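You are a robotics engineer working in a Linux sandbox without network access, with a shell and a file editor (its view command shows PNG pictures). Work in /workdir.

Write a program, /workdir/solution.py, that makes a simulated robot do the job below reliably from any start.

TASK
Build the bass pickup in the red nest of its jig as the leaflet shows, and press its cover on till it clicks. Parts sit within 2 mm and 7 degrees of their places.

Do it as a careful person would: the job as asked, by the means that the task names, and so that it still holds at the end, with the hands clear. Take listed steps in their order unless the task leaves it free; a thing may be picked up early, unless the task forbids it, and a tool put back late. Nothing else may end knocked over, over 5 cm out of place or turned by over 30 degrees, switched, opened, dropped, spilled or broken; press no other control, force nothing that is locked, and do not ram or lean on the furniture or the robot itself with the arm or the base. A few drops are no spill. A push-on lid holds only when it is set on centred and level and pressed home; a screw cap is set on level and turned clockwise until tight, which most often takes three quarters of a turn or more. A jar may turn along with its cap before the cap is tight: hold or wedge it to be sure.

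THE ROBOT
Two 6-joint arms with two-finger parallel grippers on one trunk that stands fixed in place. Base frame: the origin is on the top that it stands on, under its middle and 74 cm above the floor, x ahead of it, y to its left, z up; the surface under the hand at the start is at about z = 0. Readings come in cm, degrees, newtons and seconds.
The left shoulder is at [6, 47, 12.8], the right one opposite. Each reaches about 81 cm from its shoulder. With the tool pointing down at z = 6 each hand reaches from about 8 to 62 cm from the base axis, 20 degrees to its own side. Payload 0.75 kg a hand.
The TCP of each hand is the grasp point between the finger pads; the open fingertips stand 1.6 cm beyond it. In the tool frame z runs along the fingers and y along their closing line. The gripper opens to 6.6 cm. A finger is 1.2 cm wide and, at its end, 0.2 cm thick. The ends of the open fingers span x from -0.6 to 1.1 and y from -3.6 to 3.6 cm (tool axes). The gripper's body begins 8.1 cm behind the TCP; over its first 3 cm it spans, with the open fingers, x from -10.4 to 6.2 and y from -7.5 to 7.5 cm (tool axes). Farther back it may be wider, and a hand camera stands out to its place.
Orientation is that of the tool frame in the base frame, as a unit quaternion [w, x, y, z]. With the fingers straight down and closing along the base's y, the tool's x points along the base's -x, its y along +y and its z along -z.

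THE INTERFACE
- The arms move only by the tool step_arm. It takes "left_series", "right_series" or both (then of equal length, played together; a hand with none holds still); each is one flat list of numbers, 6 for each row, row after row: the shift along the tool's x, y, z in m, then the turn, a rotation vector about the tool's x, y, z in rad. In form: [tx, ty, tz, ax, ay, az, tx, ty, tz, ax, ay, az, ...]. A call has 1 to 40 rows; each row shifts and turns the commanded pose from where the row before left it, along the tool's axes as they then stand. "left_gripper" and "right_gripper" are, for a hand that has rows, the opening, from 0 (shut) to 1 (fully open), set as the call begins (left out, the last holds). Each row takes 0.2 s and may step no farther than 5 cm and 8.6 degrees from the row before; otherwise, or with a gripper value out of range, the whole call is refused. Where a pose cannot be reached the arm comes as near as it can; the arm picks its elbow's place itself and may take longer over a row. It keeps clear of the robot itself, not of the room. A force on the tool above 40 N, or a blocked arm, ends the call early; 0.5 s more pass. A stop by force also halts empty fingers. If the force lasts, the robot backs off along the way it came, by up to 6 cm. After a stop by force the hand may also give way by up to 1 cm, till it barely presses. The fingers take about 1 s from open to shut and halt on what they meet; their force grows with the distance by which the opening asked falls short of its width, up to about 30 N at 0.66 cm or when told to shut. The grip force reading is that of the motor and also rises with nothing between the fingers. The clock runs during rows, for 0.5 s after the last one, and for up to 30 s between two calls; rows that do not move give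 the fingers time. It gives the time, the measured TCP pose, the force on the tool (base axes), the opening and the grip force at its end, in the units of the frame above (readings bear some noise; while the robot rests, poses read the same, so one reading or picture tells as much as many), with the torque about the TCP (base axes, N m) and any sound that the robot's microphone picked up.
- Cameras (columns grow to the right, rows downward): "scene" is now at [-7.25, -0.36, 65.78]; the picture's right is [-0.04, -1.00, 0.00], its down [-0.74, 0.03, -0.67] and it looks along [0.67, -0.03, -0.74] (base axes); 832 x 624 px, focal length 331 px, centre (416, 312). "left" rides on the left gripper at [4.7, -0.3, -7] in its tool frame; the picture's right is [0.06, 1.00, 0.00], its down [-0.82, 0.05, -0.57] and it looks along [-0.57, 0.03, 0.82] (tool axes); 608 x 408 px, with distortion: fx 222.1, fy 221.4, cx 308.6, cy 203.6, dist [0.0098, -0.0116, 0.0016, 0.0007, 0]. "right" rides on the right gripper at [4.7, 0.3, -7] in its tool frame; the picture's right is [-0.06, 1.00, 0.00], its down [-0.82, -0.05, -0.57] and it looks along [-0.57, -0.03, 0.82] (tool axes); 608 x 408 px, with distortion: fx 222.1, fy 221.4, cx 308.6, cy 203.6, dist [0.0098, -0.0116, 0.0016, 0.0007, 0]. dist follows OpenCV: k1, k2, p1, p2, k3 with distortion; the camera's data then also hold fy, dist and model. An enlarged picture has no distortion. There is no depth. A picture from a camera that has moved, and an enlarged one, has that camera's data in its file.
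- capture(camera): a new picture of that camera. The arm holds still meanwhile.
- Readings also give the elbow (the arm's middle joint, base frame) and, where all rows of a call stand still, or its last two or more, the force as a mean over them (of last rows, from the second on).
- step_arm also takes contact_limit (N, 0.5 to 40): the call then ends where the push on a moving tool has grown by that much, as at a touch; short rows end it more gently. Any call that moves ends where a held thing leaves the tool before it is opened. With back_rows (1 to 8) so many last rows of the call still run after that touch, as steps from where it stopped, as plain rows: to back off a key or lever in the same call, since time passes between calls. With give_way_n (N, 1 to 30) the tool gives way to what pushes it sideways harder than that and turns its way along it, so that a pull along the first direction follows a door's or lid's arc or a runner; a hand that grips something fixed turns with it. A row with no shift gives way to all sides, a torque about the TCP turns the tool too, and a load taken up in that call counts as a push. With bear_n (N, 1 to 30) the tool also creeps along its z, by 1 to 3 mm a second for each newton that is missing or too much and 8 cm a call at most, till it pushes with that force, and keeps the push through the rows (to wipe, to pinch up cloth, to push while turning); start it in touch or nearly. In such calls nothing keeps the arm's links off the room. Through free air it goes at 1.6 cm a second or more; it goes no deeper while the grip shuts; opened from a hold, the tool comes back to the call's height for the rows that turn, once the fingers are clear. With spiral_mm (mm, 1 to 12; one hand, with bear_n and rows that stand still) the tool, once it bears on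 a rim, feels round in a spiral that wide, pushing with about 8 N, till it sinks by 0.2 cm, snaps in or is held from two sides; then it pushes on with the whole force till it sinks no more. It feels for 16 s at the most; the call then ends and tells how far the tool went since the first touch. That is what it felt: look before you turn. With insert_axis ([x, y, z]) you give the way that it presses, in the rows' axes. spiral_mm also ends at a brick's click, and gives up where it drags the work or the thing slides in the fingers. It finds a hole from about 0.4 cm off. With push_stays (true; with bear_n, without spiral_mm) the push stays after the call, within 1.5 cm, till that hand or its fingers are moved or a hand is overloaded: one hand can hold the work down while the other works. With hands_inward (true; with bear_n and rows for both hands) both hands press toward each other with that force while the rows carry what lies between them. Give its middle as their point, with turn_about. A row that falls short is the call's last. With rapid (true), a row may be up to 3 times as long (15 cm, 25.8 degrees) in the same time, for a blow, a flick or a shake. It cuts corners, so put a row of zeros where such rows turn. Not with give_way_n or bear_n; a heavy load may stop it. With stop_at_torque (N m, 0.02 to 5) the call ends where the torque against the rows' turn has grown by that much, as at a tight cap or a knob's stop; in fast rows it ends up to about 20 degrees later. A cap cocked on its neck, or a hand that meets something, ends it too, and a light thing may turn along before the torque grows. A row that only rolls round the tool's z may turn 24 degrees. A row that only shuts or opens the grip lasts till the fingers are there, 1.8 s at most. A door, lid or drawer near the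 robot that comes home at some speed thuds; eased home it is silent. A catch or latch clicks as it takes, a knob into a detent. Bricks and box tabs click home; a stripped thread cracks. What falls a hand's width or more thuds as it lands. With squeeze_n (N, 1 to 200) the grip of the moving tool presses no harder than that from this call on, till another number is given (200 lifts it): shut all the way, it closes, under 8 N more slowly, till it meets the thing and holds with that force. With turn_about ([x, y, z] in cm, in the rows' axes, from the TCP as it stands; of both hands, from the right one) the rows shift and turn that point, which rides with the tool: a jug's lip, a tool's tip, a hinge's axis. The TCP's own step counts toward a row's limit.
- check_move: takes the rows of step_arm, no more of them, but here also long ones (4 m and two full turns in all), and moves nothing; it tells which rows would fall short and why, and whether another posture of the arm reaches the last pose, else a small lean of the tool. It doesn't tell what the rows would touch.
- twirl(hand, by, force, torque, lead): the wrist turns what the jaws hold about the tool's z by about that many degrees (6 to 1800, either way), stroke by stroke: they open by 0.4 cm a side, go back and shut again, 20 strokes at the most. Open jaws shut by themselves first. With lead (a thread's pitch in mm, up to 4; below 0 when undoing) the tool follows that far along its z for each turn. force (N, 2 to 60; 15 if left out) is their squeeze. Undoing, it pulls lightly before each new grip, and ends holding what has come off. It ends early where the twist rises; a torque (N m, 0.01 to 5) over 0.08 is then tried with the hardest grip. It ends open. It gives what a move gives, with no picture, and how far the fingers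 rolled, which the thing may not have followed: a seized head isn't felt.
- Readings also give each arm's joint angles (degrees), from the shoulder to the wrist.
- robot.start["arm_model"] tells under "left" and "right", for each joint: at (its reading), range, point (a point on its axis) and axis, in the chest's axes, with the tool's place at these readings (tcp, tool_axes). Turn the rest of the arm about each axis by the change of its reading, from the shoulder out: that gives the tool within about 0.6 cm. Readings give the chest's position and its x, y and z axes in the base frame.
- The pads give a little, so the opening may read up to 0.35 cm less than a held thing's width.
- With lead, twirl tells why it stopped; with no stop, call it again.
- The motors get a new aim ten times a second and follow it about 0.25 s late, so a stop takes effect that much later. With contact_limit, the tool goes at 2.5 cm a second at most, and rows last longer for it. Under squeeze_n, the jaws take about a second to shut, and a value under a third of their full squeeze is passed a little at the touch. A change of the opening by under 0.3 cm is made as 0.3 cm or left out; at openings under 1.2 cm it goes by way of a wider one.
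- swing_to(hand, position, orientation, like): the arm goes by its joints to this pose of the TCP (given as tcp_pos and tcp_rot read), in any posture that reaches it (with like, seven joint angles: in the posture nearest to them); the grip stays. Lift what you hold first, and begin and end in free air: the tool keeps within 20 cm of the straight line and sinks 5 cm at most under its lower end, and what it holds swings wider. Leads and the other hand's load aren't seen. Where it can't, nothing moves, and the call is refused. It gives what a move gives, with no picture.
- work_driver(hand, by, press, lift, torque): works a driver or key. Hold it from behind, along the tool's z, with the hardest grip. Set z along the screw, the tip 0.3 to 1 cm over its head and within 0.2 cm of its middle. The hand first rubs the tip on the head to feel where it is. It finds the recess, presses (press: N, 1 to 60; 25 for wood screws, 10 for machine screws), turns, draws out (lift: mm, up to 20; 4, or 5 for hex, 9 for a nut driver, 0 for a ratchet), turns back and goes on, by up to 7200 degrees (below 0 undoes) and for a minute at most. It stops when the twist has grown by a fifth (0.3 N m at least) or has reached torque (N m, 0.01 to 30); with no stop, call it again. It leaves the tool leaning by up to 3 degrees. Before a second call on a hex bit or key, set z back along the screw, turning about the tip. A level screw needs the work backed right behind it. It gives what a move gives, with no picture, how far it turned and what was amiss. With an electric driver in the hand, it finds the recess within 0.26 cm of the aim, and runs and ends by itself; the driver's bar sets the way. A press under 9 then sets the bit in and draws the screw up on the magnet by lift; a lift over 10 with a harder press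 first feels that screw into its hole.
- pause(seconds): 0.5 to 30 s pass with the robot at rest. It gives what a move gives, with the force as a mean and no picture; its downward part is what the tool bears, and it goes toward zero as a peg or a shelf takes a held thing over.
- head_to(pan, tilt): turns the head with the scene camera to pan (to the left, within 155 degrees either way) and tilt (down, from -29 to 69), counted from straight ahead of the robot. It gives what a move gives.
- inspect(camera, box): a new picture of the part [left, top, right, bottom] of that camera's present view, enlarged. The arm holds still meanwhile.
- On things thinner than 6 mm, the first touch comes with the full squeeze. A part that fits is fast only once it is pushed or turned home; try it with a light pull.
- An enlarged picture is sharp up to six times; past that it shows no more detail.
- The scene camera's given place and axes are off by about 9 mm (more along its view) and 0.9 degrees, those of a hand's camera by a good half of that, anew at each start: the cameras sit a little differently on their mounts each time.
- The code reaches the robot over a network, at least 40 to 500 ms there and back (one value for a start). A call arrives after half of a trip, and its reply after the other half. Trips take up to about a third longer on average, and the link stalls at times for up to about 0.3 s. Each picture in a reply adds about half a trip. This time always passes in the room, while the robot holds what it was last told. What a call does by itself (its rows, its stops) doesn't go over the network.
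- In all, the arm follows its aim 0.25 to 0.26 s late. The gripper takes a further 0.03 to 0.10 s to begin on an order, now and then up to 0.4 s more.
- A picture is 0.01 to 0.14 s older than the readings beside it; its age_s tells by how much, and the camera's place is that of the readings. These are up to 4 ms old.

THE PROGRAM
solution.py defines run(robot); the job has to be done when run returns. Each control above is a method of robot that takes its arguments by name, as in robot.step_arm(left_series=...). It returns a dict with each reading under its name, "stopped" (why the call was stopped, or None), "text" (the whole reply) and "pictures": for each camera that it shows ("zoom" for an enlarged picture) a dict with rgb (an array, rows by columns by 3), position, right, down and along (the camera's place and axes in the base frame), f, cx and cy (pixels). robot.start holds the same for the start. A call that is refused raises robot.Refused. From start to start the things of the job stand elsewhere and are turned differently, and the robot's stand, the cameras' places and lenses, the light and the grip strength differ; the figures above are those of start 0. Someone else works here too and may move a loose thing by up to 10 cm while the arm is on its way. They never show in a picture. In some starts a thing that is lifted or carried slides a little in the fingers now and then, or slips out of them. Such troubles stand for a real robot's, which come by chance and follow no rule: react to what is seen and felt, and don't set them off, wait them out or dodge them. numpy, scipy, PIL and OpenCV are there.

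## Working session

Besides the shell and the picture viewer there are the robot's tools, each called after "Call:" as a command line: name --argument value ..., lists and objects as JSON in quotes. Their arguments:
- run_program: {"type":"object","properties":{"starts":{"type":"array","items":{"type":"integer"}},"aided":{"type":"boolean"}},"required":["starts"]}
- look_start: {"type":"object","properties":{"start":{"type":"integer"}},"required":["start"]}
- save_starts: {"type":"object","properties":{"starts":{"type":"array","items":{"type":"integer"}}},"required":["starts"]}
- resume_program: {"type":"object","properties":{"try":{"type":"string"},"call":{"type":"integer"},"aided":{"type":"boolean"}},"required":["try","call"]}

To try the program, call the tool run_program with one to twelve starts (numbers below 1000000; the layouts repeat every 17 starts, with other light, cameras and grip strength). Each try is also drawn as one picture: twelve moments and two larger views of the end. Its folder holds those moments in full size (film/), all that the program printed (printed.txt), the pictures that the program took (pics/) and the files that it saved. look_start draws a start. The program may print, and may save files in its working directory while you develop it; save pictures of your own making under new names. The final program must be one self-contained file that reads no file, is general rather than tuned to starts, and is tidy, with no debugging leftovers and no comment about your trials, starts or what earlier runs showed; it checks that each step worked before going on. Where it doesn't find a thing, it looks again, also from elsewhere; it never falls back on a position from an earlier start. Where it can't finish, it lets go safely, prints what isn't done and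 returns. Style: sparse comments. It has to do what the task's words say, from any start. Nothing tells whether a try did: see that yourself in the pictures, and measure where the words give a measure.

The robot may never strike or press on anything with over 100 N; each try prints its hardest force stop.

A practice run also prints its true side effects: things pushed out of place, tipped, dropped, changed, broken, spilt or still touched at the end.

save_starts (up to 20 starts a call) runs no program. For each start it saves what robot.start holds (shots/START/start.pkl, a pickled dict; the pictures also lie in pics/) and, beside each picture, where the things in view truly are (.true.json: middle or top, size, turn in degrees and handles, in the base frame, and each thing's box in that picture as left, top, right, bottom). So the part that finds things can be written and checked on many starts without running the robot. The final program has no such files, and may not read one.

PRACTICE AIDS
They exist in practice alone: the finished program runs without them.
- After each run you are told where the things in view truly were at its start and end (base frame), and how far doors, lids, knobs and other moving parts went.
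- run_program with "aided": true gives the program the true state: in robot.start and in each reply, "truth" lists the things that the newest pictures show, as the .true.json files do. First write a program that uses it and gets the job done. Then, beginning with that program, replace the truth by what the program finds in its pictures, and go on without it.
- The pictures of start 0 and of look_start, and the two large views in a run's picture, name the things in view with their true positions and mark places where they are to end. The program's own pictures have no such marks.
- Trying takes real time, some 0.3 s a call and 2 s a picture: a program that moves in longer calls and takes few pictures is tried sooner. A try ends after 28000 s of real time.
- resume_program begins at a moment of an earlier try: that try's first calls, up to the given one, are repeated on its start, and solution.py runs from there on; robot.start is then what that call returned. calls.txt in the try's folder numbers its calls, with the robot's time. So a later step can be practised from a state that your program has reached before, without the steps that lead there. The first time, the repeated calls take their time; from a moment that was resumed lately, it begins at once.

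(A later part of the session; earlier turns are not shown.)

```bash
cd /workdir && ls && wc -l src/*.py && cat build.py && cat src/a_geom.py src/b_shape.py
```

```text
build.py
cal.pkl
fing.pkl
geo.py
jigfit.pkl
kin.py
ld.py
pics
runs
shots
solution.py
src
src_old
start0
sv.py
t1.py
t2.py
t3.py
t4.py
t5.py
t6.py
t7.py
t8.py
t9.py
tl.py
tl.txt
v
  106 src/a_geom.py
  122 src/b_shape.py
  127 src/c_models.py
  211 src/d_vision.py
   20 src/dev.py
   10 src/e1.py
   42 src/e2.py
   35 src/e3.py
   42 src/e4.py
   44 src/e_kin.py
   26 src/exp_base.py
  235 src/f_arm.py
   81 src/g_rig.py
  223 src/h_survey.py
 1324 total
import glob,sys,re
final=len(sys.argv)>1 and sys.argv[1]=='final'
src=''.join(open(f).read() for f in sorted(glob.glob('/workdir/src/[a-z]_*.py')))
if final:
    src=''.join(l for l in src.splitlines(True) if not l.rstrip().endswith('#DEV'))
    src=re.sub(r'\n{4,}','\n\n\n',src).rstrip()+'\n'
else:
    src+=open('/workdir/src/dev.py').read()+open('/workdir/src/dev2.py').read()
    for f in sys.argv[1:]: src+=open(f).read()
open('/workdir/solution.py','w').write(src)
compile(src,'solution.py','exec'); print(len(src.splitlines()),'lines')
"""Builds the bass pickup in the red nest of its jig. Lengths are in cm, angles in radians."""
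import itertools

import cv2
import numpy as np
from scipy.spatial.transform import Rotation

DEG = np.pi / 180
UP = np.array([0.0, 0.0, 1.0])
HERE = np.eye(4)
SIDES = (-1, 1)


# ---------------------------------------------------------------- rigid poses

def rot(v):
    return cv2.Rodrigues(np.asarray(v, float))[0]


def rotvec(R):
    return Rotation.from_matrix(R[:3, :3]).as_rotvec()


def about_y(a):
    return np.array([[np.cos(a), 0, np.sin(a)], [0, 1, 0], [-np.sin(a), 0, np.cos(a)]])


def about_z(a):
    return np.array([[np.cos(a), -np.sin(a), 0], [np.sin(a), np.cos(a), 0], [0, 0, 1]])


def pose(p=(0, 0, 0), R=None):
    T = np.eye(4)
    T[:3, 3] = p
    if R is not None:
        T[:3, :3] = R
    return T


def flat(x, y, z=0.0, yaw=0.0):
    return pose((x, y, z), about_z(yaw))


def inv(T):
    return pose(-T[:3, :3].T @ T[:3, 3], T[:3, :3].T)


def carry(T, P):
    return np.asarray(P, float) @ T[:3, :3].T + T[:3, 3]


def nudge(T, d):
    """Shifts T by d[:3] and turns it by d[3:] about its own origin, both in the outer frame's axes."""
    return pose(T[:3, 3] + d[:3], rot(d[3:]) @ T[:3, :3])


def gap(A, B):
    """The nudge that takes B to A."""
    return np.r_[A[:3, 3] - B[:3, 3], rotvec(A[:3, :3] @ B[:3, :3].T)]


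def lever(arm):
    """Turns a nudge about one point into the same motion about a point that lies this far from it."""
    A = np.eye(6)
    A[:3, 3:] = np.cross(np.eye(3), arm).T
    return A


def both(R):
    """The rotation R as it acts on a nudge."""
    return np.kron(np.eye(2), R[:3, :3])


def lifted(T, dz):
    return pose(T[:3, 3] + UP * dz, T[:3, :3])


def yaw_of(T):
    return np.arctan2(T[1, 0], T[0, 0])


def lean_of(T):
    return np.arccos(np.clip(T[2, 2], -1, 1))


def wrap(a, period=2 * np.pi):
    return (a + period / 2) % period - period / 2


def unit(v):
    return v / (np.linalg.norm(v, axis=-1, keepdims=True) + 1e-12)


def norm(v):
    return float(np.linalg.norm(v))


def ramp(x, low, high):
    return np.clip((x - low) / (high - low), 0, 1)


def spread(xy, z, tilt, yaw):
    """Covariance of a pose from its standard deviations (cm, cm, degrees, degrees)."""
    return np.diag(np.r_[np.ones(2) * xy, z, np.ones(2) * tilt * DEG, yaw * DEG] ** 2)


# ---------------------------------------------------------------- models of the things

class Outline:
    """A rectangle with round corners, which also serves for circles."""

    def __init__(self, length, width, radius=0.0, x=0.0, y=0.0):
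        self.half = np.array([length, width]) / 2 - radius
        self.radius = radius
        self.mid = np.array([x, y])

    def distance(self, xy):
        q = np.abs(xy - self.mid) - self.half
        return np.linalg.norm(np.maximum(q, 0), axis=-1) + np.minimum(q.max(-1), 0) - self.radius

    def corners(self, count):
        a = (np.arange(4 * count) + 0.5) * np.pi / 2 / count
        n = np.c_[np.cos(a), np.sin(a)]
        return self.mid + np.sign(n) * self.half + n * self.radius, n

    def samples(self, step):
        P, N = [], []
        if self.radius > 0:
            p, n = self.corners(max(4, round(self.radius * 2.2 / step)))
            P.append(p)
            N.append(n)
        for k in (0, 1):
            if self.half[k] < 0.02:
                continue
            count = max(4, round(2 * self.half[k] / step))
            end = self.half[k] - (0.06 if self.radius == 0 else step / 2)
            for side in (-1, 1):
                p, n = np.zeros((count, 2)), np.zeros((count, 2))
                p[:, k] = np.linspace(-end, end, count)
                p[:, 1 - k] = side * (self.half[1 - k] + self.radius)
                n[:, 1 - k] = side
                P.append(p + self.mid)
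                N.append(n)
        return np.vstack(P), np.vstack(N)


def circle(radius, x=0.0, y=0.0):
    return Outline(2 * radius, 2 * radius, radius, x, y)


class Shape:
    """Sampled edges of a thing and its height map, which tells what it hides. Its origin is under its middle."""
    CELL = 0.025

    def __init__(self, name, length, width, height, step=0.2):
        self.name, self.step = name, step
        self.size = np.array([length, width, height])
        self.P, self.along, self.wall, self.facing = (np.zeros((0, 3)) for _ in range(4))
        self.weight = np.zeros(0)
        self.solids = []
        self.corner = -self.size[:2] / 2 - 0.1
        axes = [np.arange(c, -c, self.CELL) + self.CELL / 2 for c in self.corner]
        self.grid = np.stack(np.meshgrid(*axes, indexing="ij"), -1)
        self.top = np.full(self.grid.shape[:2], -99.0)

    def add(self, P, along, weight, wall=0.0, facing=0.0):
        self.P = np.vstack([self.P, P])
        self.along = np.vstack([self.along, np.broadcast_to(along, P.shape)])
        self.wall = np.vstack([self.wall, np.broadcast_to(wall, P.shape)])
        self.facing = np.vstack([self.facing, np.broadcast_to(facing, P.shape)])
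        self.weight = np.r_[self.weight, np.full(len(P), weight)]

    def edge(self, outline, z, weight=1.0, wall=0.0, keep=None):
        """A level edge; wall is the height of the face that rises from it, which has to be in view."""
        p, n = outline.samples(self.step)
        if keep is not None:
            p, n = p[keep(p)], n[keep(p)]
        if weight > 0:
            self.add(np.c_[p, np.full(len(p), z)], np.c_[-n[:, 1], n[:, 0], np.zeros(len(p))], weight, UP * wall)

    def uprights(self, outline, z0, z1, weight=1.0):
        """Sharp upright edges, or the lines where round walls turn out of view."""
        p, n = outline.corners(9 if outline.radius > 0 else 1)
        for z in np.linspace(z0 + 0.08, z1 - 0.08, max(2, round((z1 - z0) / self.step))):
            self.add(np.c_[p, np.full(len(p), z)], UP, weight, facing=np.c_[n, np.zeros(len(p))] * (outline.radius > 0))

    def fill(self, outline, z, margin=-0.025):
        self.top[outline.distance(self.grid) < margin] = z

    def block(self, outline, z0, z1, rim=1.0, foot=1.0):
        self.solids.append((outline, z1))
        self.fill(outline, z1)
        self.edge(outline, z1, rim)
        self.edge(outline, z0, foot, z1 - z0)

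    def pocket(self, outline, z0, z1, rim=1.0, foot=1.0):
        self.fill(outline, z0, 0.025)
        self.edge(outline, z1, rim)
        self.edge(outline, z0, foot, z1 - z0)

    def distance(self, P):
        """How far points (in this thing's frame) are from its bulk; below zero inside it."""
        return np.min([np.maximum(outline.distance(P[..., :2]), np.abs(P[..., 2] - top / 2) - top / 2)
                       for outline, top in self.solids], 0)

    def hull(self, step=1.0):
        """Points round the foot and the top of each of its solids."""
        rings = [np.vstack([outline.samples(step)[0], outline.corners(1)[0]]) for outline, _ in self.solids]
        return [np.vstack([np.c_[ring, np.full(len(ring), z)] for z in (0, top)])
                for ring, (_, top) in zip(rings, self.solids)]

    def hides(self, P, eye):
        """Which points (in this thing's frame) it hides from the eye."""
        ray = eye - P
        ray[np.abs(ray) < 1e-9] = 1e-9
        low = (np.r_[self.corner, 0] - P) / ray
        high = (np.r_[-self.corner, self.size[2]] - P) / ray
        enter = np.maximum(np.minimum(low, high).max(1), 0)
        leave = np.minimum(np.maximum(low, high).min(1), 1)
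        hidden = np.zeros(len(P), bool)
        i = np.flatnonzero(leave > enter)
        t = enter[i, None] + (leave - enter)[i, None] * np.linspace(0.015, 1, 28) ** 1.4
        Q = P[i, None] + ray[i, None] * t[..., None]
        cell = np.clip(((Q[..., :2] - self.corner) / self.CELL).astype(int), 0, np.array(self.top.shape) - 1)
        hidden[i] = (self.top[cell[..., 0], cell[..., 1]] > Q[..., 2] + 0.01).any(1)
        return hidden
```

```bash
cd /workdir && cat src/c_models.py src/d_vision.py
```

```text
PLATE_TOP, NEST_FLOOR, NEST_TOP = 0.8, 1.4, 1.76
FLANGE, GROOVE_FLOOR, BASE_TOP, PIN_TOP = 0.2, 0.25, 0.55, 1.9
BAR_HEIGHT, COIL_HEIGHT, POLE_HEIGHT, COVER_HEIGHT = 0.92, 1.2, 2.1, 2.3
POLE_RADIUS, ROW, SIDE_GROOVE = 0.475, 1.2, 1.99
HOLES = (-2.85, -0.95, 0.95, 2.85)


def jig_shape():
    s = Shape("jig", 15.0, 9.16, NEST_TOP, 0.25)
    s.block(Outline(15.0, 9.16, 0.8), 0, PLATE_TOP, foot=0)
    outer, inner, floor = Outline(10.25, 6.02), Outline(9.7, 5.47), Outline(8, 5.43)
    s.fill(outer, NEST_TOP)
    s.fill(inner, NEST_FLOOR, 0.025)
    s.fill(Outline(4.44, 7), PLATE_TOP, 0.025)
    s.fill(floor, NEST_FLOOR)
    for outline, low, high, keep in ((outer, PLATE_TOP, NEST_TOP, lambda p: np.abs(p[:, 0]) > 2.35),
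                                     (inner, NEST_FLOOR, NEST_TOP, lambda p: np.abs(p[:, 0]) > 2.35),
                                     (floor, PLATE_TOP, NEST_FLOOR, lambda p: np.abs(p[:, 0]) < 2.0)):
        s.edge(outline, high, keep=keep)
        s.edge(outline, low, 0.6, high - low, keep)
    s.uprights(outer, PLATE_TOP, NEST_TOP)
    s.solids.append((floor, NEST_FLOOR))
    for x in SIDES:
        s.solids.append((Outline(2.9, 6.02, 0, 3.675 * x), NEST_TOP))
        for y in SIDES:
            s.edge(circle(0.36, 6.44 * x, 3.62 * y), PLATE_TOP + 0.03, 0.4)
            s.add(np.array([[2.22 * x, v * y, NEST_TOP] for v in (2.81, 2.87, 2.93)]), [0, 1, 0], 1.0)
    return s


def rack_shape():
    s = Shape("rack", 15.95, 8.45, 1.4, 0.25)
    s.block(Outline(15.94, 8.44, 0.5), 0, 1.4, rim=0.6, foot=0)
    for x in (-6, -2, 2, 6):
        for y in SIDES:
            s.edge(circle(0.515, x, 2.25 * y), 1.4)
    return s


def rest_shape():
    s = Shape("rest", 6.8, 4.3, 1.0)
    s.block(Outline(5.2, 1.2), 0, 0.2, foot=0)
    for x in SIDES:
        s.block(Outline(0.8, 4.3, 0, 3.0 * x), 0, 1.0, foot=0.6)
    return s


def base_shape():
    s = Shape("base plate", 9.5, 5.28, PIN_TOP)
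    s.block(Outline(9.5, 5.28, 1.03), 0, FLANGE, foot=0)
    s.block(Outline(9.0, 4.8, 0.83), FLANGE, BASE_TOP, rim=0.7, foot=0.4)
    s.pocket(Outline(6.7, 1.3), GROOVE_FLOOR, BASE_TOP, foot=0.5)
    for y in SIDES:
        s.pocket(Outline(6.1, 0.58, 0, 0, SIDE_GROOVE * y), GROOVE_FLOOR, BASE_TOP, foot=0.5)
        for x in SIDES:
            pin = circle(0.16, 3.9 * x, ROW * y)
            s.fill(pin, 1.85)
            s.solids.append((pin, PIN_TOP))
            s.uprights(pin, BASE_TOP + 0.2, 1.65, 0.6)
    return s


def bar_shape(name, length, width, height):
    s = Shape(name, length, width, height, 0.12)
    s.block(Outline(length, width), 0, height, foot=0.6)
    s.uprights(Outline(length, width), 0, height, 0.6)
    return s


def coil_shape():
    s = Shape("coil", 8.8, 2.3, COIL_HEIGHT)
    s.block(Outline(8.79, 2.3, 1.15), 0, COIL_HEIGHT, foot=0.4)
    for x in HOLES:
        s.pocket(circle(0.51, x), 0, COIL_HEIGHT, foot=0)
    for x in SIDES:
        s.pocket(circle(0.19, 3.9 * x), 0, COIL_HEIGHT, rim=0.7, foot=0)
    return s


def pole_shape():
    s = Shape("pole piece", 0.95, 0.95, POLE_HEIGHT, 0.07)
    s.solids.append((circle(POLE_RADIUS), POLE_HEIGHT))
    s.fill(circle(POLE_RADIUS), POLE_HEIGHT - 0.1)
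    s.fill(circle(0.39), POLE_HEIGHT)
    s.edge(circle(0.38), POLE_HEIGHT)
    s.edge(circle(POLE_RADIUS), POLE_HEIGHT - 0.095)
    s.edge(circle(POLE_RADIUS), 0.095, 0.6, 1.9)
    s.uprights(circle(POLE_RADIUS), 0.1, POLE_HEIGHT - 0.1, 0.6)
    return s


def cover_shape():
    s = Shape("cover", 9.5, 5.3, COVER_HEIGHT)
    s.block(Outline(9.5, 5.3, 1.04), 0, COVER_HEIGHT, foot=0.5)
    s.uprights(Outline(9.5, 5.3, 1.04), 0, COVER_HEIGHT)
    for x in HOLES:
        for y in SIDES:
            s.pocket(circle(0.515, x, ROW * y), COVER_HEIGHT - 0.14, COVER_HEIGHT, foot=0.6)
    return s


def finger_shape(opening):
    """Silhouette lines of the fingers in the hand's frame: origin between the tips, x to the camera, z up."""
    s = Shape("fingers", 1, 1, 0.01)
    lines = (((0.5, 0, 0), (-0.5, 0, 0), 0.12, 0.88, 12), ((0.5, 0.154, 0), (0.905, 1.042, 2), 0.03, 1, 24),
             ((-0.5, 0, 0), (-1.176, 0.185, 2), 0.05, 1, 24), ((0.5, 0, 0), (0.5, 0.154, 0), 0.35, 0.65, 3))
    for y in SIDES:
        for a, b, first, last, count in lines:
            a, b = ((np.array(p) + [0, opening / 2 - 0.008, 0]) * [1, y, 1] for p in (a, b))
            s.add(a + (b - a) * np.linspace(first, last, count)[:, None], unit(b - a), 1.0)
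    return s


JIG, RACK, REST = jig_shape(), rack_shape(), rest_shape()
BASE, COIL, POLE, COVER = base_shape(), coil_shape(), pole_shape(), cover_shape()
MAGNET = bar_shape("magnet", 6.6, 1.19, BAR_HEIGHT)
SPACER = bar_shape("spacer", 6.0, 0.495, BAR_HEIGHT)



def finger_hulls(opening, heights=(0, 2, 5.5)):
    """Corners of the two fingers at some heights above their tips, in the hand's frame."""
    corners = [[x, opening / 2 + y, z] for z in heights
               for x, y in ((0.5 + 0.2 * z, 0.154 + 0.444 * z), (0.5 + 0.2 * z, 0),
                            (-0.5 - 0.34 * z, 0.09 * z), (-0.5 - 0.34 * z, 0.154 + 0.3 * z))]
    return [np.array(corners) * [1, side, 1] for side in SIDES]

# ---------------------------------------------------------------- fitting models to pictures

class View:
    """A picture without distortion, with the pose of its camera."""

    def __init__(self, picture, camera):
        self.rgb = picture["rgb"]
        self.f = picture["f"]
        self.centre = np.array([picture["cx"], picture["cy"]]) - 0.5
        self.size = np.array(self.rgb.shape[1::-1])
        self.camera = camera
        self.light = cv2.GaussianBlur(self.rgb.astype(np.float32) + 40, (0, 0), 0.8)
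        self.free = np.ones(self.rgb.shape[:2], bool)
        self.grains = {}

    def project(self, P):
        Q = carry(inv(self.camera), P)
        return self.centre + self.f * Q[..., :2] / np.maximum(Q[..., 2:], 0.5)

    def ray(self, uv):
        xy = (np.asarray(uv) - self.centre) / self.f
        return np.concatenate([xy, np.ones_like(xy[..., :1])], -1) @ self.camera[:3, :3].T

    def on_level(self, uv, z):
        d = self.ray(uv)
        return self.camera[:3, 3] + d * (z - self.camera[2, 3]) / d[..., 2:]

    def shows(self, uv, margin=3):
        inside = ((uv > margin) & (uv < self.size - 1 - margin)).all(-1)
        u = np.clip(uv, 0, self.size - 1).astype(int)
        return inside & self.free[u[..., 1], u[..., 0]]

    def blot(self, hulls, grow=0):
        """The pixels that convex bodies cover, each given by its corner points."""
        mask = np.zeros(self.free.shape, np.uint8)
        for P in hulls:
            corners = cv2.convexHull(np.round(self.project(P)).astype(np.int32))
            cv2.fillConvexPoly(mask, corners, 1)
            if grow:
                cv2.polylines(mask, [corners], True, 1, 2 * grow)
        return mask > 0

    def sample(self, image, uv):
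        uv = uv.astype(np.float32)
        return cv2.remap(image, uv[..., 0], uv[..., 1], cv2.INTER_LINEAR, borderMode=cv2.BORDER_REPLICATE)

    def grain(self, shrink):
        """Edge directions as doubled angles, at a coarser scale."""
        if shrink not in self.grains:
            small = cv2.resize(self.light, None, fx=1 / shrink, fy=1 / shrink, interpolation=cv2.INTER_AREA)
            free = cv2.resize(self.free.astype(np.float32), small.shape[1::-1], interpolation=cv2.INTER_AREA)
            self.grains[shrink] = edge_directions(np.log(small)) * (free > 0.99)[..., None]
        return self.grains[shrink]


def edge_directions(light):
    gx, gy = cv2.Sobel(light, -1, 1, 0) / 8, cv2.Sobel(light, -1, 0, 1) / 8
    xx, yy, xy = (gx * gx).mean(2), (gy * gy).mean(2), (gx * gy).mean(2)
    return cv2.GaussianBlur(np.dstack([xx - yy, 2 * xy]) / (xx + yy + 0.03 ** 2)[..., None], (0, 0), 0.7)


def visible(view, shape, T, others=()):
    """Indices of the shape's edge samples that the view shows, with other (shape, pose) pairs in the way."""
    eye = carry(inv(T), view.camera[:3, 3])
    sight = eye - shape.P
    level = unit(sight * [1, 1, 0])
    keep = np.abs((shape.facing * level).sum(1)) < 0.088
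    across = unit(np.cross(shape.along, sight))
    width = np.abs((shape.wall * across).sum(1)) * view.f / np.linalg.norm(sight, axis=1)
    keep &= (width > 3) | ~shape.wall.any(1)
    keep &= np.abs((unit(sight) * shape.along).sum(1)) < 0.97
    i = np.flatnonzero(keep & view.shows(view.project(carry(T, shape.P))))
    i = i[~shape.hides(shape.P[i], eye)]
    for other, U in others:
        i = i[~other.hides(carry(inv(U) @ T, shape.P[i]), carry(inv(U), view.camera[:3, 3]))]
    return i


def in_sight(view, pieces, T, others):
    """Points, directions and weights of the edge samples that show of a rigid group of (shape, pose) pieces."""
    placed = [(shape, T @ U) for shape, U in pieces]
    P, along, weight = [], [], []
    for k, (shape, U) in enumerate(pieces):
        i = visible(view, shape, T @ U, [*others, *placed[:k], *placed[k + 1:]])
        P.append(carry(U, shape.P[i]))
        along.append(shape.along[i] @ U[:3, :3].T)
        weight.append(shape.weight[i])
    return np.vstack(P), np.vstack(along), np.concatenate(weight)


def edge_pixels(view, T, P, along):
    uv = view.project(carry(T, P))
    t = unit(view.project(carry(T, P + 0.01 * along)) - uv)
    return uv, np.c_[-t[:, 1], t[:, 0]]


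def pixel_motion(view, T, P, n):
    """How far the points' pixels move along n for a nudge of T."""
    P = carry(T, P)
    Q = carry(inv(view.camera), P)
    pull = np.c_[n, -(n * Q[:, :2]).sum(1) / Q[:, 2]] * (view.f / Q[:, 2:]) @ view.camera[:3, :3].T
    return np.c_[pull, np.cross(P - T[:3, 3], pull)]


def nearest_edges(view, uv, n, reach):
    """Offset along n to the best edge near each pixel, and how distinct that edge is (0 to 1)."""
    step = 0.5 if reach < 5 else 1.0
    s = np.arange(-reach - 2 * step, reach + 2.1 * step, step)
    line = uv[:, None] + s[None, :, None] * n[:, None]
    aside = np.c_[n[:, 1], -n[:, 0]][:, None]
    profile = sum(view.sample(view.light, line + k * aside) for k in (-1.5, 0, 1.5)) / 3
    g = np.sqrt(((profile[:, 2:] - profile[:, :-2]) ** 2).mean(2)) / (2 * step)
    a, b, c = g[:, :-2], g[:, 1:-1], g[:, 2:]
    s = s[2:-2]
    contrast = b / profile[:, 2:-2].mean(2)
    distinct = contrast ** 2 / (contrast ** 2 + 0.018 ** 2) * ((b >= a) & (b > c))
    k = (distinct * contrast ** 0.3 * np.exp(-(s / reach) ** 2 * 1.5)).argmax(1)
    a, b, c, distinct = (m[np.arange(len(k)), k] for m in (a, b, c, distinct))
    offset = s[k] + step * np.clip(0.5 * (a - c) / np.minimum(a - 2 * b + c, -1e-9), -0.5, 0.5)
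    return offset, distinct


class Fit:
    """A pose found in a picture. info and pull are what the picture alone tells of it (curvature and slope of its
    likelihood), score is the share of its edges that show, and surprise how far it lies from what was expected."""

    def __init__(self, T, count, score=0.0, info=np.zeros((6, 6)), pull=np.zeros(6), surprise=0.0):
        self.T, self.count, self.score, self.info, self.pull, self.surprise = T, count, score, info, pull, surprise
        self.merit = score * min(1, count / 30) - 0.004 * surprise


def refine(view, pieces, T, prior, doubt, others=(), reaches=(4, 3, 2, 2)):
    """Fits a rigid group of pieces to the picture's edges, from T on, held by a prior pose and its covariance."""
    hold = np.linalg.inv(doubt)
    for turn, reach in enumerate(reaches):
        if turn % 2 == 0:
            P, along, weight = in_sight(view, pieces, T, others)
        if len(P) < 12:
            return Fit(T, len(P))
        uv, n = edge_pixels(view, T, P, along)
        offset, distinct = nearest_edges(view, uv, n, reach)
        J = pixel_motion(view, T, P, n)
        # Neighbouring samples share their errors, so many tell little more than few.
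        noise = (0.3 * reach) ** 2 * max(1.0, len(P) / 60)
        d, miss = np.zeros(6), gap(prior, T)
        for _ in range(4):
            w = weight * distinct / (1 + ((offset - J @ d) / (0.3 * reach)) ** 2) / noise
            info = (J * w[:, None]).T @ J
            d = np.linalg.solve(info + hold, J.T @ (w * offset) + hold @ miss)
        T = nudge(T, d)
    left, miss = offset - J @ d, gap(prior, T)
    score = (weight * distinct * np.exp(-left ** 2)).sum() / weight.sum()
    return Fit(T, len(P), score, info, J.T @ (w * left), miss @ hold @ miss)


def variants(J, n, doubt, step, most=110):
    """Nudges that cover the ways in which a thing's outline may differ from the expected one, other than by a shift."""
    root = np.linalg.cholesky(doubt)
    bent = J @ root
    bent -= n @ np.linalg.lstsq(n, bent, rcond=None)[0]
    _, size, ways = np.linalg.svd(bent / np.sqrt(len(n)), full_matrices=False)
    while True:
        strides = step / np.maximum(size, 1e-6)
        grid = np.array(list(itertools.product(*(np.arange(-int(2.5 / s), int(2.5 / s) + 1) * s for s in strides))))
        grid = grid[np.linalg.norm(grid, axis=1) < 2.7]
        if len(grid) <= most:
            return grid @ ways @ root.T
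        step *= 1.2


def locate(view, pieces, prior, doubt, others=(), tries=3):
    """Searches the range that the prior leaves open, then refines the best few matches."""
    P, along, weight = in_sight(view, pieces, prior, others)
    if len(P) < 12:
        return Fit(prior, len(P))
    P, along, weight = (a[::len(P) // 200 + 1] for a in (P, along, weight))
    uv, n = edge_pixels(view, prior, P, along)
    shifts = np.vstack([pixel_motion(view, prior, P, np.tile(axis, (len(P), 1))).mean(0) for axis in np.eye(2)])
    wander = np.sqrt(np.linalg.eigvalsh(shifts @ doubt @ shifts.T)[-1])
    shrink = int(np.clip(round(min(np.ptp(uv, axis=0).max() / 45, wander / 4)), 1, 6))
    reach = int(np.clip(2.7 * wander / shrink, 3, 70))
    grain = cv2.copyMakeBorder(view.grain(shrink), *[reach + 1] * 4, cv2.BORDER_CONSTANT, value=0)
    across, down = cv2.split(grain)
    span = np.arange(-reach, reach + 1) ** 2
    far = (span[:, None] + span[None]) / reach ** 2
    hold, found = np.linalg.inv(doubt), []
    for d in variants(pixel_motion(view, prior, P, n), n, doubt, 1.3 * shrink):
        T = nudge(prior, d)
        moved, m = edge_pixels(view, T, P, along)
        moved += (uv - moved).mean(0)
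        cells = np.clip(((moved + 0.5) / shrink).astype(int) + 1, 0, np.array(across.shape[::-1]) - len(far))
        total = np.zeros(far.shape, np.float32)
        for (u, v), (a, b), w in zip(cells.tolist(), m.tolist(), weight.tolist()):
            window = np.s_[v:v + len(far), u:u + len(far)]
            total += across[window] * (w * (a * a - b * b)) + down[window] * (w * 2 * a * b)
        total = total / weight.sum() - 0.04 * far - 0.002 * d @ hold @ d
        for _ in range(2):
            v, u = np.unravel_index(total.argmax(), total.shape)
            found.append((total[v, u], T, moved + np.array([u - reach, v - reach]) * shrink))
            total[max(v - 2, 0):v + 3, max(u - 2, 0):u + 3] = -1
    fits = []
    for _, T, goal in sorted(found, key=lambda item: -item[0])[:tries]:
        for _ in range(3):
            uv, n = edge_pixels(view, T, P, along)
            J = pixel_motion(view, T, P, n) * 5 / shrink / np.sqrt(len(P))
            miss = ((goal - uv) * n).sum(1) * 5 / shrink / np.sqrt(len(P))
            T = nudge(T, np.linalg.solve(J.T @ J + hold, J.T @ miss + hold @ gap(prior, T)))
        wide = (2 + 2 * shrink, 2 + shrink, 3, 3, 2, 2)
        fits.append(refine(view, pieces, T, prior, doubt, others, wide))
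    return max(fits, key=lambda fit: fit.merit)
```

```bash
cd /workdir && cat src/e_kin.py src/f_arm.py src/g_rig.py
```

```text
# ---------------------------------------------------------------- the arms

class Chain:
    """An arm's kinematics. Joints: azimuth, upper arm from upright, elbow, forearm roll, wrist pitch, twist."""

    def __init__(self, model, chest):
        points = np.array([*model["point"], model["tcp"]]) + np.round(chest, 1)
        self.shoulder = points[1]
        self.upper, self.fore, self.hand = (norm(points[a] - points[b]) for a, b in ((1, 3), (3, 5), (5, 7)))

    def forward(self, q, jacobian=False):
        turned = about_z(q[0])
        elbow = self.shoulder + self.upper * turned @ about_y(q[1])[:, 2]
        forearm = turned @ about_y(q[1] + q[2])
        wrist = elbow + self.fore * forearm[:, 2]
        bent = forearm @ about_z(q[3]) @ about_y(q[4])
        T = pose(wrist + self.hand * bent[:, 2], bent @ about_z(q[5]))
        if not jacobian:
            return T
        axes = np.array([UP, turned[:, 1], turned[:, 1], forearm[:, 2], bent[:, 1], bent[:, 2]])
        levers = T[:3, 3] - np.array([self.shoulder, self.shoulder, elbow, wrist, wrist, wrist])
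        return T, np.c_[np.cross(axes, levers), axes].T

    def inverse(self, T):
        w = T[:3, 3] - self.hand * T[:3, 2] - self.shoulder
        bend = np.arccos(np.clip((w @ w - self.upper ** 2 - self.fore ** 2) / (2 * self.upper * self.fore), -1, 1))
        fold = np.arctan2(self.fore * np.sin(bend), self.upper + self.fore * np.cos(bend))
        azimuth, lean = np.arctan2(w[1], w[0]), np.arctan2(np.hypot(w[0], w[1]), w[2]) - fold
        R = (about_z(azimuth) @ about_y(lean + bend)).T @ T[:3, :3]
        return np.array([azimuth, lean, bend, np.arctan2(R[1, 2], R[0, 2]), np.arccos(np.clip(R[2, 2], -1, 1)),
                         np.arctan2(R[2, 1], -R[2, 0])])


def tool_reading(reply, side):
    w, x, y, z = reply[side + "_tcp_rot"]
    return pose(reply[side + "_tcp_pos"], Rotation.from_quat([x, y, z, w]).as_matrix())


def rows_between(A, B):
    count = int(max(norm(B[:3, 3] - A[:3, 3]) / 4.8, norm(gap(B, A)[3:]) / (8.3 * DEG))) + 1
    shift, turn = (B[:3, 3] - A[:3, 3]) / count, rotvec(A[:3, :3].T @ B[:3, :3]) / count
    return [np.r_[(A[:3, :3] @ rot(turn * k)).T @ shift / 100, turn] for k in range(count)]


# The hand's frame has its origin between the fingertips, x toward the camera and z up the fingers.
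HAND = pose((0.35, 0, 1.6), np.diag([1.0, -1, -1]))
WIDEST = 6.6
JOINT_LOW, JOINT_HIGH = np.array([[-110, -60, 22, -100, 18, -166], [110, 77, 160, 100, 120, 166]]) * DEG
SLACK = np.array([0.17, 1.15, 0.4, 0.15, 0.28, 0.2]) * DEG
JITTER = np.array([0.04, 0.06, 0.11, 0.07, 0.09, 0.09]) * DEG
STIFFNESS = np.array([43, 265, 227, 10, 37, 10]) * 100.0
JOINT_SETS = np.array(list(itertools.product((False, True), repeat=6)))[1:]


class Trouble(Exception):
    """A step went wrong; the job can go on after a fresh look."""


def camera_pose(picture):
    U, _, V = np.linalg.svd(np.c_[picture["right"], picture["down"], picture["along"]])
    return pose(picture["position"], U @ V)


def limits(xy, z, tilt, yaw):
    return np.sqrt(np.diag(spread(xy, z, tilt, yaw)))


ROUGH, CLOSE = limits(0.5, 0.5, 2, 2), limits(0.07, 0.07, 0.8, 0.8)


class Arm:
    """Moves a hand to true poses. Friction gives each joint a dead band, whose middle and width are tracked."""

    def __init__(self, robot, side):
        self.robot, self.side = robot, side
        self.chain = Chain(robot.start["arm_model"][side], robot.start["chest position"])
        self.command = tool_reading(robot.start, side)
        self.lens = robot.start["pictures"][side]
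        self.mount = inv(self.command @ HAND) @ camera_pose(self.lens)
        # Errors of the readings: six of the joints, six of the camera on the hand, three of the shoulder's place.
        self.errors = np.zeros(15)
        self.doubt = np.diag(np.r_[np.array([1.5, 1.2, 1.2, 4, 2.5, 4]) * DEG, limits(0.6, 0.6, 0.6, 0.6), [0.1] * 3] ** 2)
        self.band = np.c_[np.zeros(6), SLACK]
        self.band_doubt = np.array([np.diag([0.4 * s, 0.25 * s]) ** 2 for s in SLACK])
        self.adrift = True
        self.read(robot.start)

    def read(self, reply):
        self.reply = reply
        self.q = self.chain.inverse(tool_reading(reply, self.side))
        self.width = reply[self.side + "_width"]

    def hand(self, q=None):
        T = self.chain.forward((self.q if q is None else q) + self.errors[:6]) @ HAND
        return pose(T[:3, 3] + self.errors[12:], T[:3, :3])

    def camera(self, q):
        return self.hand(q) @ nudge(HERE, self.errors[6:12]) @ self.mount

    def jacobian(self, q, point):
        T, J = self.chain.forward(q + self.errors[:6], True)
        return lever(point - T[:3, 3]) @ J

    def sensitivity(self, q, point):
        """How a pose that the camera sees at this point changes with the errors."""
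        H = self.hand(q)
        return np.c_[self.jacobian(q, point), lever(point - H[:3, 3]) @ both(H), np.eye(6, 3)]

    def joints_for(self, H):
        q = self.chain.inverse(pose(H[:3, 3] - self.errors[12:], H[:3, :3]) @ inv(HAND)) - self.errors[:6]
        q[5] = wrap(q[5])
        return q

    def strain(self, H):
        """A small cost for a posture near the joints' limits, and an infinite one beyond them."""
        q = self.joints_for(H)
        spare = np.minimum(q - JOINT_LOW, JOINT_HIGH - q) - np.array([0, 1, 3, 5, 3, 5]) * DEG
        return np.inf if spare.min() < 0 else 0.3 * np.exp(-spare / (8 * DEG)).sum()

    def within_reach(self, H):
        """The pose, leant outward as far as is needed to reach it."""
        across = unit(np.cross(H[:3, 3] - self.chain.shoulder, UP))
        for _ in range(40):
            if self.joints_for(H)[2] > JOINT_LOW[2]:
                break
            H = nudge(H, np.r_[0, 0, 0, across * DEG])
        return H

    def aim(self, q, way):
        """The joint commands that hold q, or with way = 1 or -1 put a joint on the brink of moving that way."""
        out = self.chain.upper * np.sin(q[1]), self.chain.fore * np.sin(q[1] + q[2])
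        sag = np.array([0, 0.032 * out[0] + 0.024 * out[1], 0.007 * out[1], 0, 0, 0]) * DEG
        return q - sag + self.band[:, 0] + way * self.band[:, 1]

    def play(self, aims, **options):
        rows = []
        for q in aims:
            T = self.chain.forward(q)
            rows += rows_between(self.command, T)
            self.command = T
        for first in range(0, len(rows), 40):
            series = np.ravel(rows[first:first + 40]).tolist()
            self.read(self.robot.step_arm(**{self.side + "_series": series}, **options))
            if self.reply["stopped"]:
                self.command, self.adrift = self.chain.forward(self.aim(self.q, 0)), True
                raise Trouble(self.reply["stopped"])

    def anchor(self):
        """In free air: makes the robot's commanded pose the one that is kept here."""
        self.band[:, 0] = 0
        self.command = self.chain.forward(self.aim(self.q, 0))
        x, y, z, w = Rotation.from_matrix(self.command[:3, :3]).as_quat().tolist()
        try:
            self.read(self.robot.swing_to(hand=self.side, position=self.command[:3, 3].tolist(), orientation=[w, x, y, z],
                                          like=self.reply[self.side + "_joint angles"]))
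            self.adrift = False
        except self.robot.Refused:
            trace("anchor refused")  #DEV
            pass

    def drive(self, path, free=True, **options):
        """Runs through joint readings. A move in free air also tells where the dead bands lie."""
        aims, way, start = [], np.zeros(6), self.q
        for before, q in zip([start, *path], path):
            turn = np.where(np.abs(q - before) > 0.01 * DEG, np.sign(q - before), way)
            if ((turn != way) & (np.abs(q - before) > 0.15 * DEG)).any():
                aims.append(self.aim(before, turn))
            aims.append(self.aim(q, way := turn))
        lead = aims[-1]
        self.play(aims + [lead] * (2 + (len(path) > 1)) + [self.aim(path[-1], 0)], **options)
        note("drive", side=self.side, start=start, goal=path[-1], way=way, lead=lead, end=self.q, band=self.band.copy(), n=len(path), free=free)  #DEV
        if free:
            self.learn(start, path[-1], way, lead)

    def learn(self, start, goal, way, lead):
        travel = np.abs(goal - start)[:3].max()
        for j in range(6):
            P = self.band_doubt[j] + np.diag([0.5, 0.15]) ** 2 * SLACK[j] ** 2 * (0.03 + min(3 * travel, 1))
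            moved = self.q[j] - start[j]
            side = way[j] or np.sign(moved) * (abs(moved) > 1.5 * JITTER[j])
            if side:
                h = np.array([1, side])
                miss = np.clip(lead[j] - self.aim(self.q, side)[j], -SLACK[j] - 0.3 * DEG, SLACK[j] + 0.3 * DEG)
                miss += side * 0.5 * JITTER[j] * (moved * side < 0.3 * JITTER[j])
                gain = P @ h / (h @ P @ h + JITTER[j] ** 2)
                self.band[j] += gain * miss
                P = P - np.outer(gain, h @ P)
            self.band_doubt[j] = P
        self.band[:, 1] = np.clip(self.band[:, 1], 0.3 * SLACK, 2.5 * SLACK)

    def line(self, a, b, pace=2.5):
        A, B = self.chain.forward(a), self.chain.forward(b)
        count = int(max(norm(B[:3, 3] - A[:3, 3]) / pace, np.abs(b - a).max() / (2.8 * pace * DEG))) + 1
        path = []
        for t in np.arange(1, count) / count:
            T = A + t * (B - A)
            T[:3, 2] = unit(T[:3, 2])
            path.append(np.r_[self.chain.inverse(T)[:5], a[5] + t * (b[5] - a[5])])
        return path + [b]

    def route(self, goals, pace=2.5):
        path = [self.q]
        for H in goals:
            path += self.line(path[-1], self.joints_for(self.within_reach(H)), pace)
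        return path[1:]

    def go(self, *goals, pace=2.5, opening=None):
        """Along straight lines through free air."""
        path = self.route(goals, pace)
        self.drive(path, **({} if opening is None else {self.side + "_gripper": min(opening / WIDEST, 1.0)}))
        if np.abs(self.q - path[-1]).max() > 3.5 * DEG:
            trace("short", np.degrees(self.q - path[-1]))  #DEV
            self.command, self.adrift = self.chain.forward(self.aim(self.q, 0)), True
            raise Trouble("the arm fell short")

    def miss(self, T, U, tolerance):
        """How far the point U of the hand is from T, in tolerances."""
        return gap(T, self.hand() @ U) / tolerance

    def correct(self, T, U, tolerance, free=True):
        """One small move of the point U toward T, with as few joints as will do, since each adds its jitter."""
        miss = self.miss(T, U, tolerance)
        J = self.jacobian(self.q, (self.hand() @ U)[:3, 3]) / tolerance[:, None]
        options = []
        for used in JOINT_SETS:
            step = np.zeros(6)
            step[used] = np.linalg.solve(J[:, used].T @ J[:, used] + np.eye(used.sum()) * 300, J[:, used].T @ miss)
            options.append((norm(miss - J @ step) ** 2 + norm(J * JITTER * used) ** 2, step))
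        self.drive([self.q + min(options, key=lambda option: option[0])[1]], free)

    def trim(self, T, tolerance, U=HERE, tries=8):
        for k in range(tries):
            if norm(self.miss(T, U, tolerance)) < 1 + 0.08 * k:
                break
            self.correct(T, U, tolerance)
        trace("  trim", k, self.miss(T, U, tolerance) * tolerance * [10, 10, 10, 57, 57, 57], level=2)  #DEV

    def sink(self, T, U=HERE, guided=True, stride=0.35):
        """Lowers the point U to the height of T in light steps, and tells how much is left where it is held up.
        Unless guided, it leaves sideways motion to whatever the hand slides into."""
        stalls = 0
        for _ in range(int(((self.hand() @ U)[2, 3] - T[2, 3]) / stride * 2) + 4):
            now = self.hand() @ U
            left = now[2, 3] - T[2, 3]
            if left < 0.04 or stalls == 2:
                break
            step = min(left, stride)
            goal = lifted(T, left - step) if guided else lifted(now, -step)
            self.correct(goal, U, limits(0.035, 0.05, 0.8, 0.4), free=False)
            gone = now[2, 3] - (self.hand() @ U)[2, 3]
            stalls = stalls + 1 if gone < 0.25 * step else 0
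            trace("  sink", step, gone, gap(self.hand() @ U, T)[:2] * 10, level=2)  #DEV
        return (self.hand() @ U)[2, 3] - T[2, 3]

    def grip(self, opening, force=15):
        self.play([self.aim(self.q, 0)] * 7, squeeze_n=force, **{self.side + "_gripper": min(opening / WIDEST, 1.0)})

    def push(self, force):
        """Presses straight down with about this many newtons."""
        torque = self.jacobian(self.q, self.hand()[:3, 3])[2] * -force
        way = np.sign(torque) * [0, 1, 1, 0, 0, 0]
        start, end = self.aim(self.q, way), self.aim(self.q, way) + torque / STIFFNESS
        self.play([start + t * (end - start) for t in (0, 0.2, 0.4, 0.6, 0.8, 1, 1, 1, 1)])

    def look(self, points, margin=25, least=170):
        """An enlarged picture of these points, with the fingers masked."""
        eye = carry(inv(self.camera(self.q)), points)
        uv = eye[:, :2] / np.maximum(eye[:, 2:], 1) * self.lens["f"] + [self.lens["cx"], self.lens["cy"]]
        size = np.array(self.lens["rgb"].shape[1::-1])
        low, high = np.clip(uv.min(0) - margin, 0, size), np.clip(uv.max(0) + margin, 0, size)
        span = size * np.clip(((high - low) / size).max(), least / size[0], 1)
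        low = np.clip((low + high - span) / 2, 0, size - span)
        box = np.r_[low, low + span].astype(int).tolist()
        view = View(self.robot.inspect(camera=self.side, box=box)["pictures"]["zoom"], self.camera(self.q))
        view.free = ~view.blot([carry(self.hand(), P) for P in finger_hulls(self.width)], 4)
        note("look", side=self.side, q=self.q, camera=view.camera, hand=self.hand(), width=self.width)  #DEV
        return view


# ---------------------------------------------------------------- calibration from what the cameras see

class Head:
    """The scene camera, whose given pose has six errors."""

    def __init__(self):
        self.errors, self.doubt = np.zeros(6), spread(1.0, 1.0, 1.0, 1.0)

    def camera(self, given):
        return nudge(given, self.errors)

    def sensitivity(self, given, point):
        return lever(point - given[:3, 3])


class Thing:
    """Something that stands still: its pose, and what was believed of it before the cameras measured it."""

    def __init__(self, shape, T, doubt):
        self.shape, self.T, self.prior, self.doubt = shape, T, T, doubt


class Rig:
    """Finds the errors of the arms and cameras, and the poses of things, that best explain all sightings."""
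    FLOOR = spread(0.025, 0.03, 0.2, 0.08)

    def __init__(self, eyes):
        self.eyes, self.things, self.sightings = eyes, [], []
        self.slots, self.size = {}, 0
        for eye in eyes:
            self.enter(eye, len(eye.errors))
        self.solve()

    def enter(self, item, count):
        self.slots[item] = np.arange(self.size, self.size + count)
        self.size += count

    def doubt(self, eye, state, thing):
        """Covariance of the thing's pose as this eye will see it."""
        J, slots = eye.sensitivity(state, thing.T[:3, 3]), self.slots[eye]
        if thing in self.slots:
            J, slots = np.c_[J, -np.eye(6)], np.r_[slots, self.slots[thing]]
        own = 0 if thing in self.slots else thing.doubt
        return J @ self.covariance[np.ix_(slots, slots)] @ J.T + own + 4 * self.FLOOR

    def add(self, eye, state, view, thing, fit):
        if thing not in self.slots:
            self.enter(thing, 6)
            self.things.append(thing)
        soften = np.linalg.inv(np.eye(6) + fit.info @ self.FLOOR)
        local = both(view.camera).T
        self.sightings.append((eye, state, thing, inv(view.camera) @ fit.T,
                               local @ soften @ fit.info @ local.T, local @ soften @ fit.pull))
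        for robust in (False, True, True):
            self.solve(robust)

    def solve(self, robust=False):
        A, b = np.zeros((self.size, self.size)), np.zeros(self.size)
        for item, slots in self.slots.items():
            hold = np.linalg.inv(item.doubt)
            A[np.ix_(slots, slots)] += hold
            b[slots] += hold @ (-item.errors if item in self.eyes else gap(item.prior, item.T))
        for eye, state, thing, seen, info, pull in self.sightings:
            camera = eye.camera(state)
            T, R = camera @ seen, both(camera)
            info = R @ info @ R.T
            force = info @ gap(T, thing.T) + R @ pull
            misfit = force @ np.linalg.solve(info + np.eye(6), force)
            weight = 1 / (1 + misfit / 15) if robust else 1.0
            J = np.c_[-eye.sensitivity(state, T[:3, 3]), np.eye(6)]
            slots = np.r_[self.slots[eye], self.slots[thing]]
            A[np.ix_(slots, slots)] += weight * J.T @ info @ J
            b[slots] += weight * J.T @ force
        self.covariance = np.linalg.inv(A)
        step = self.covariance @ b
        for eye in self.eyes:
            eye.errors = eye.errors + step[self.slots[eye]]
        for thing in self.things:
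            thing.T = nudge(thing.T, step[self.slots[thing]])
```

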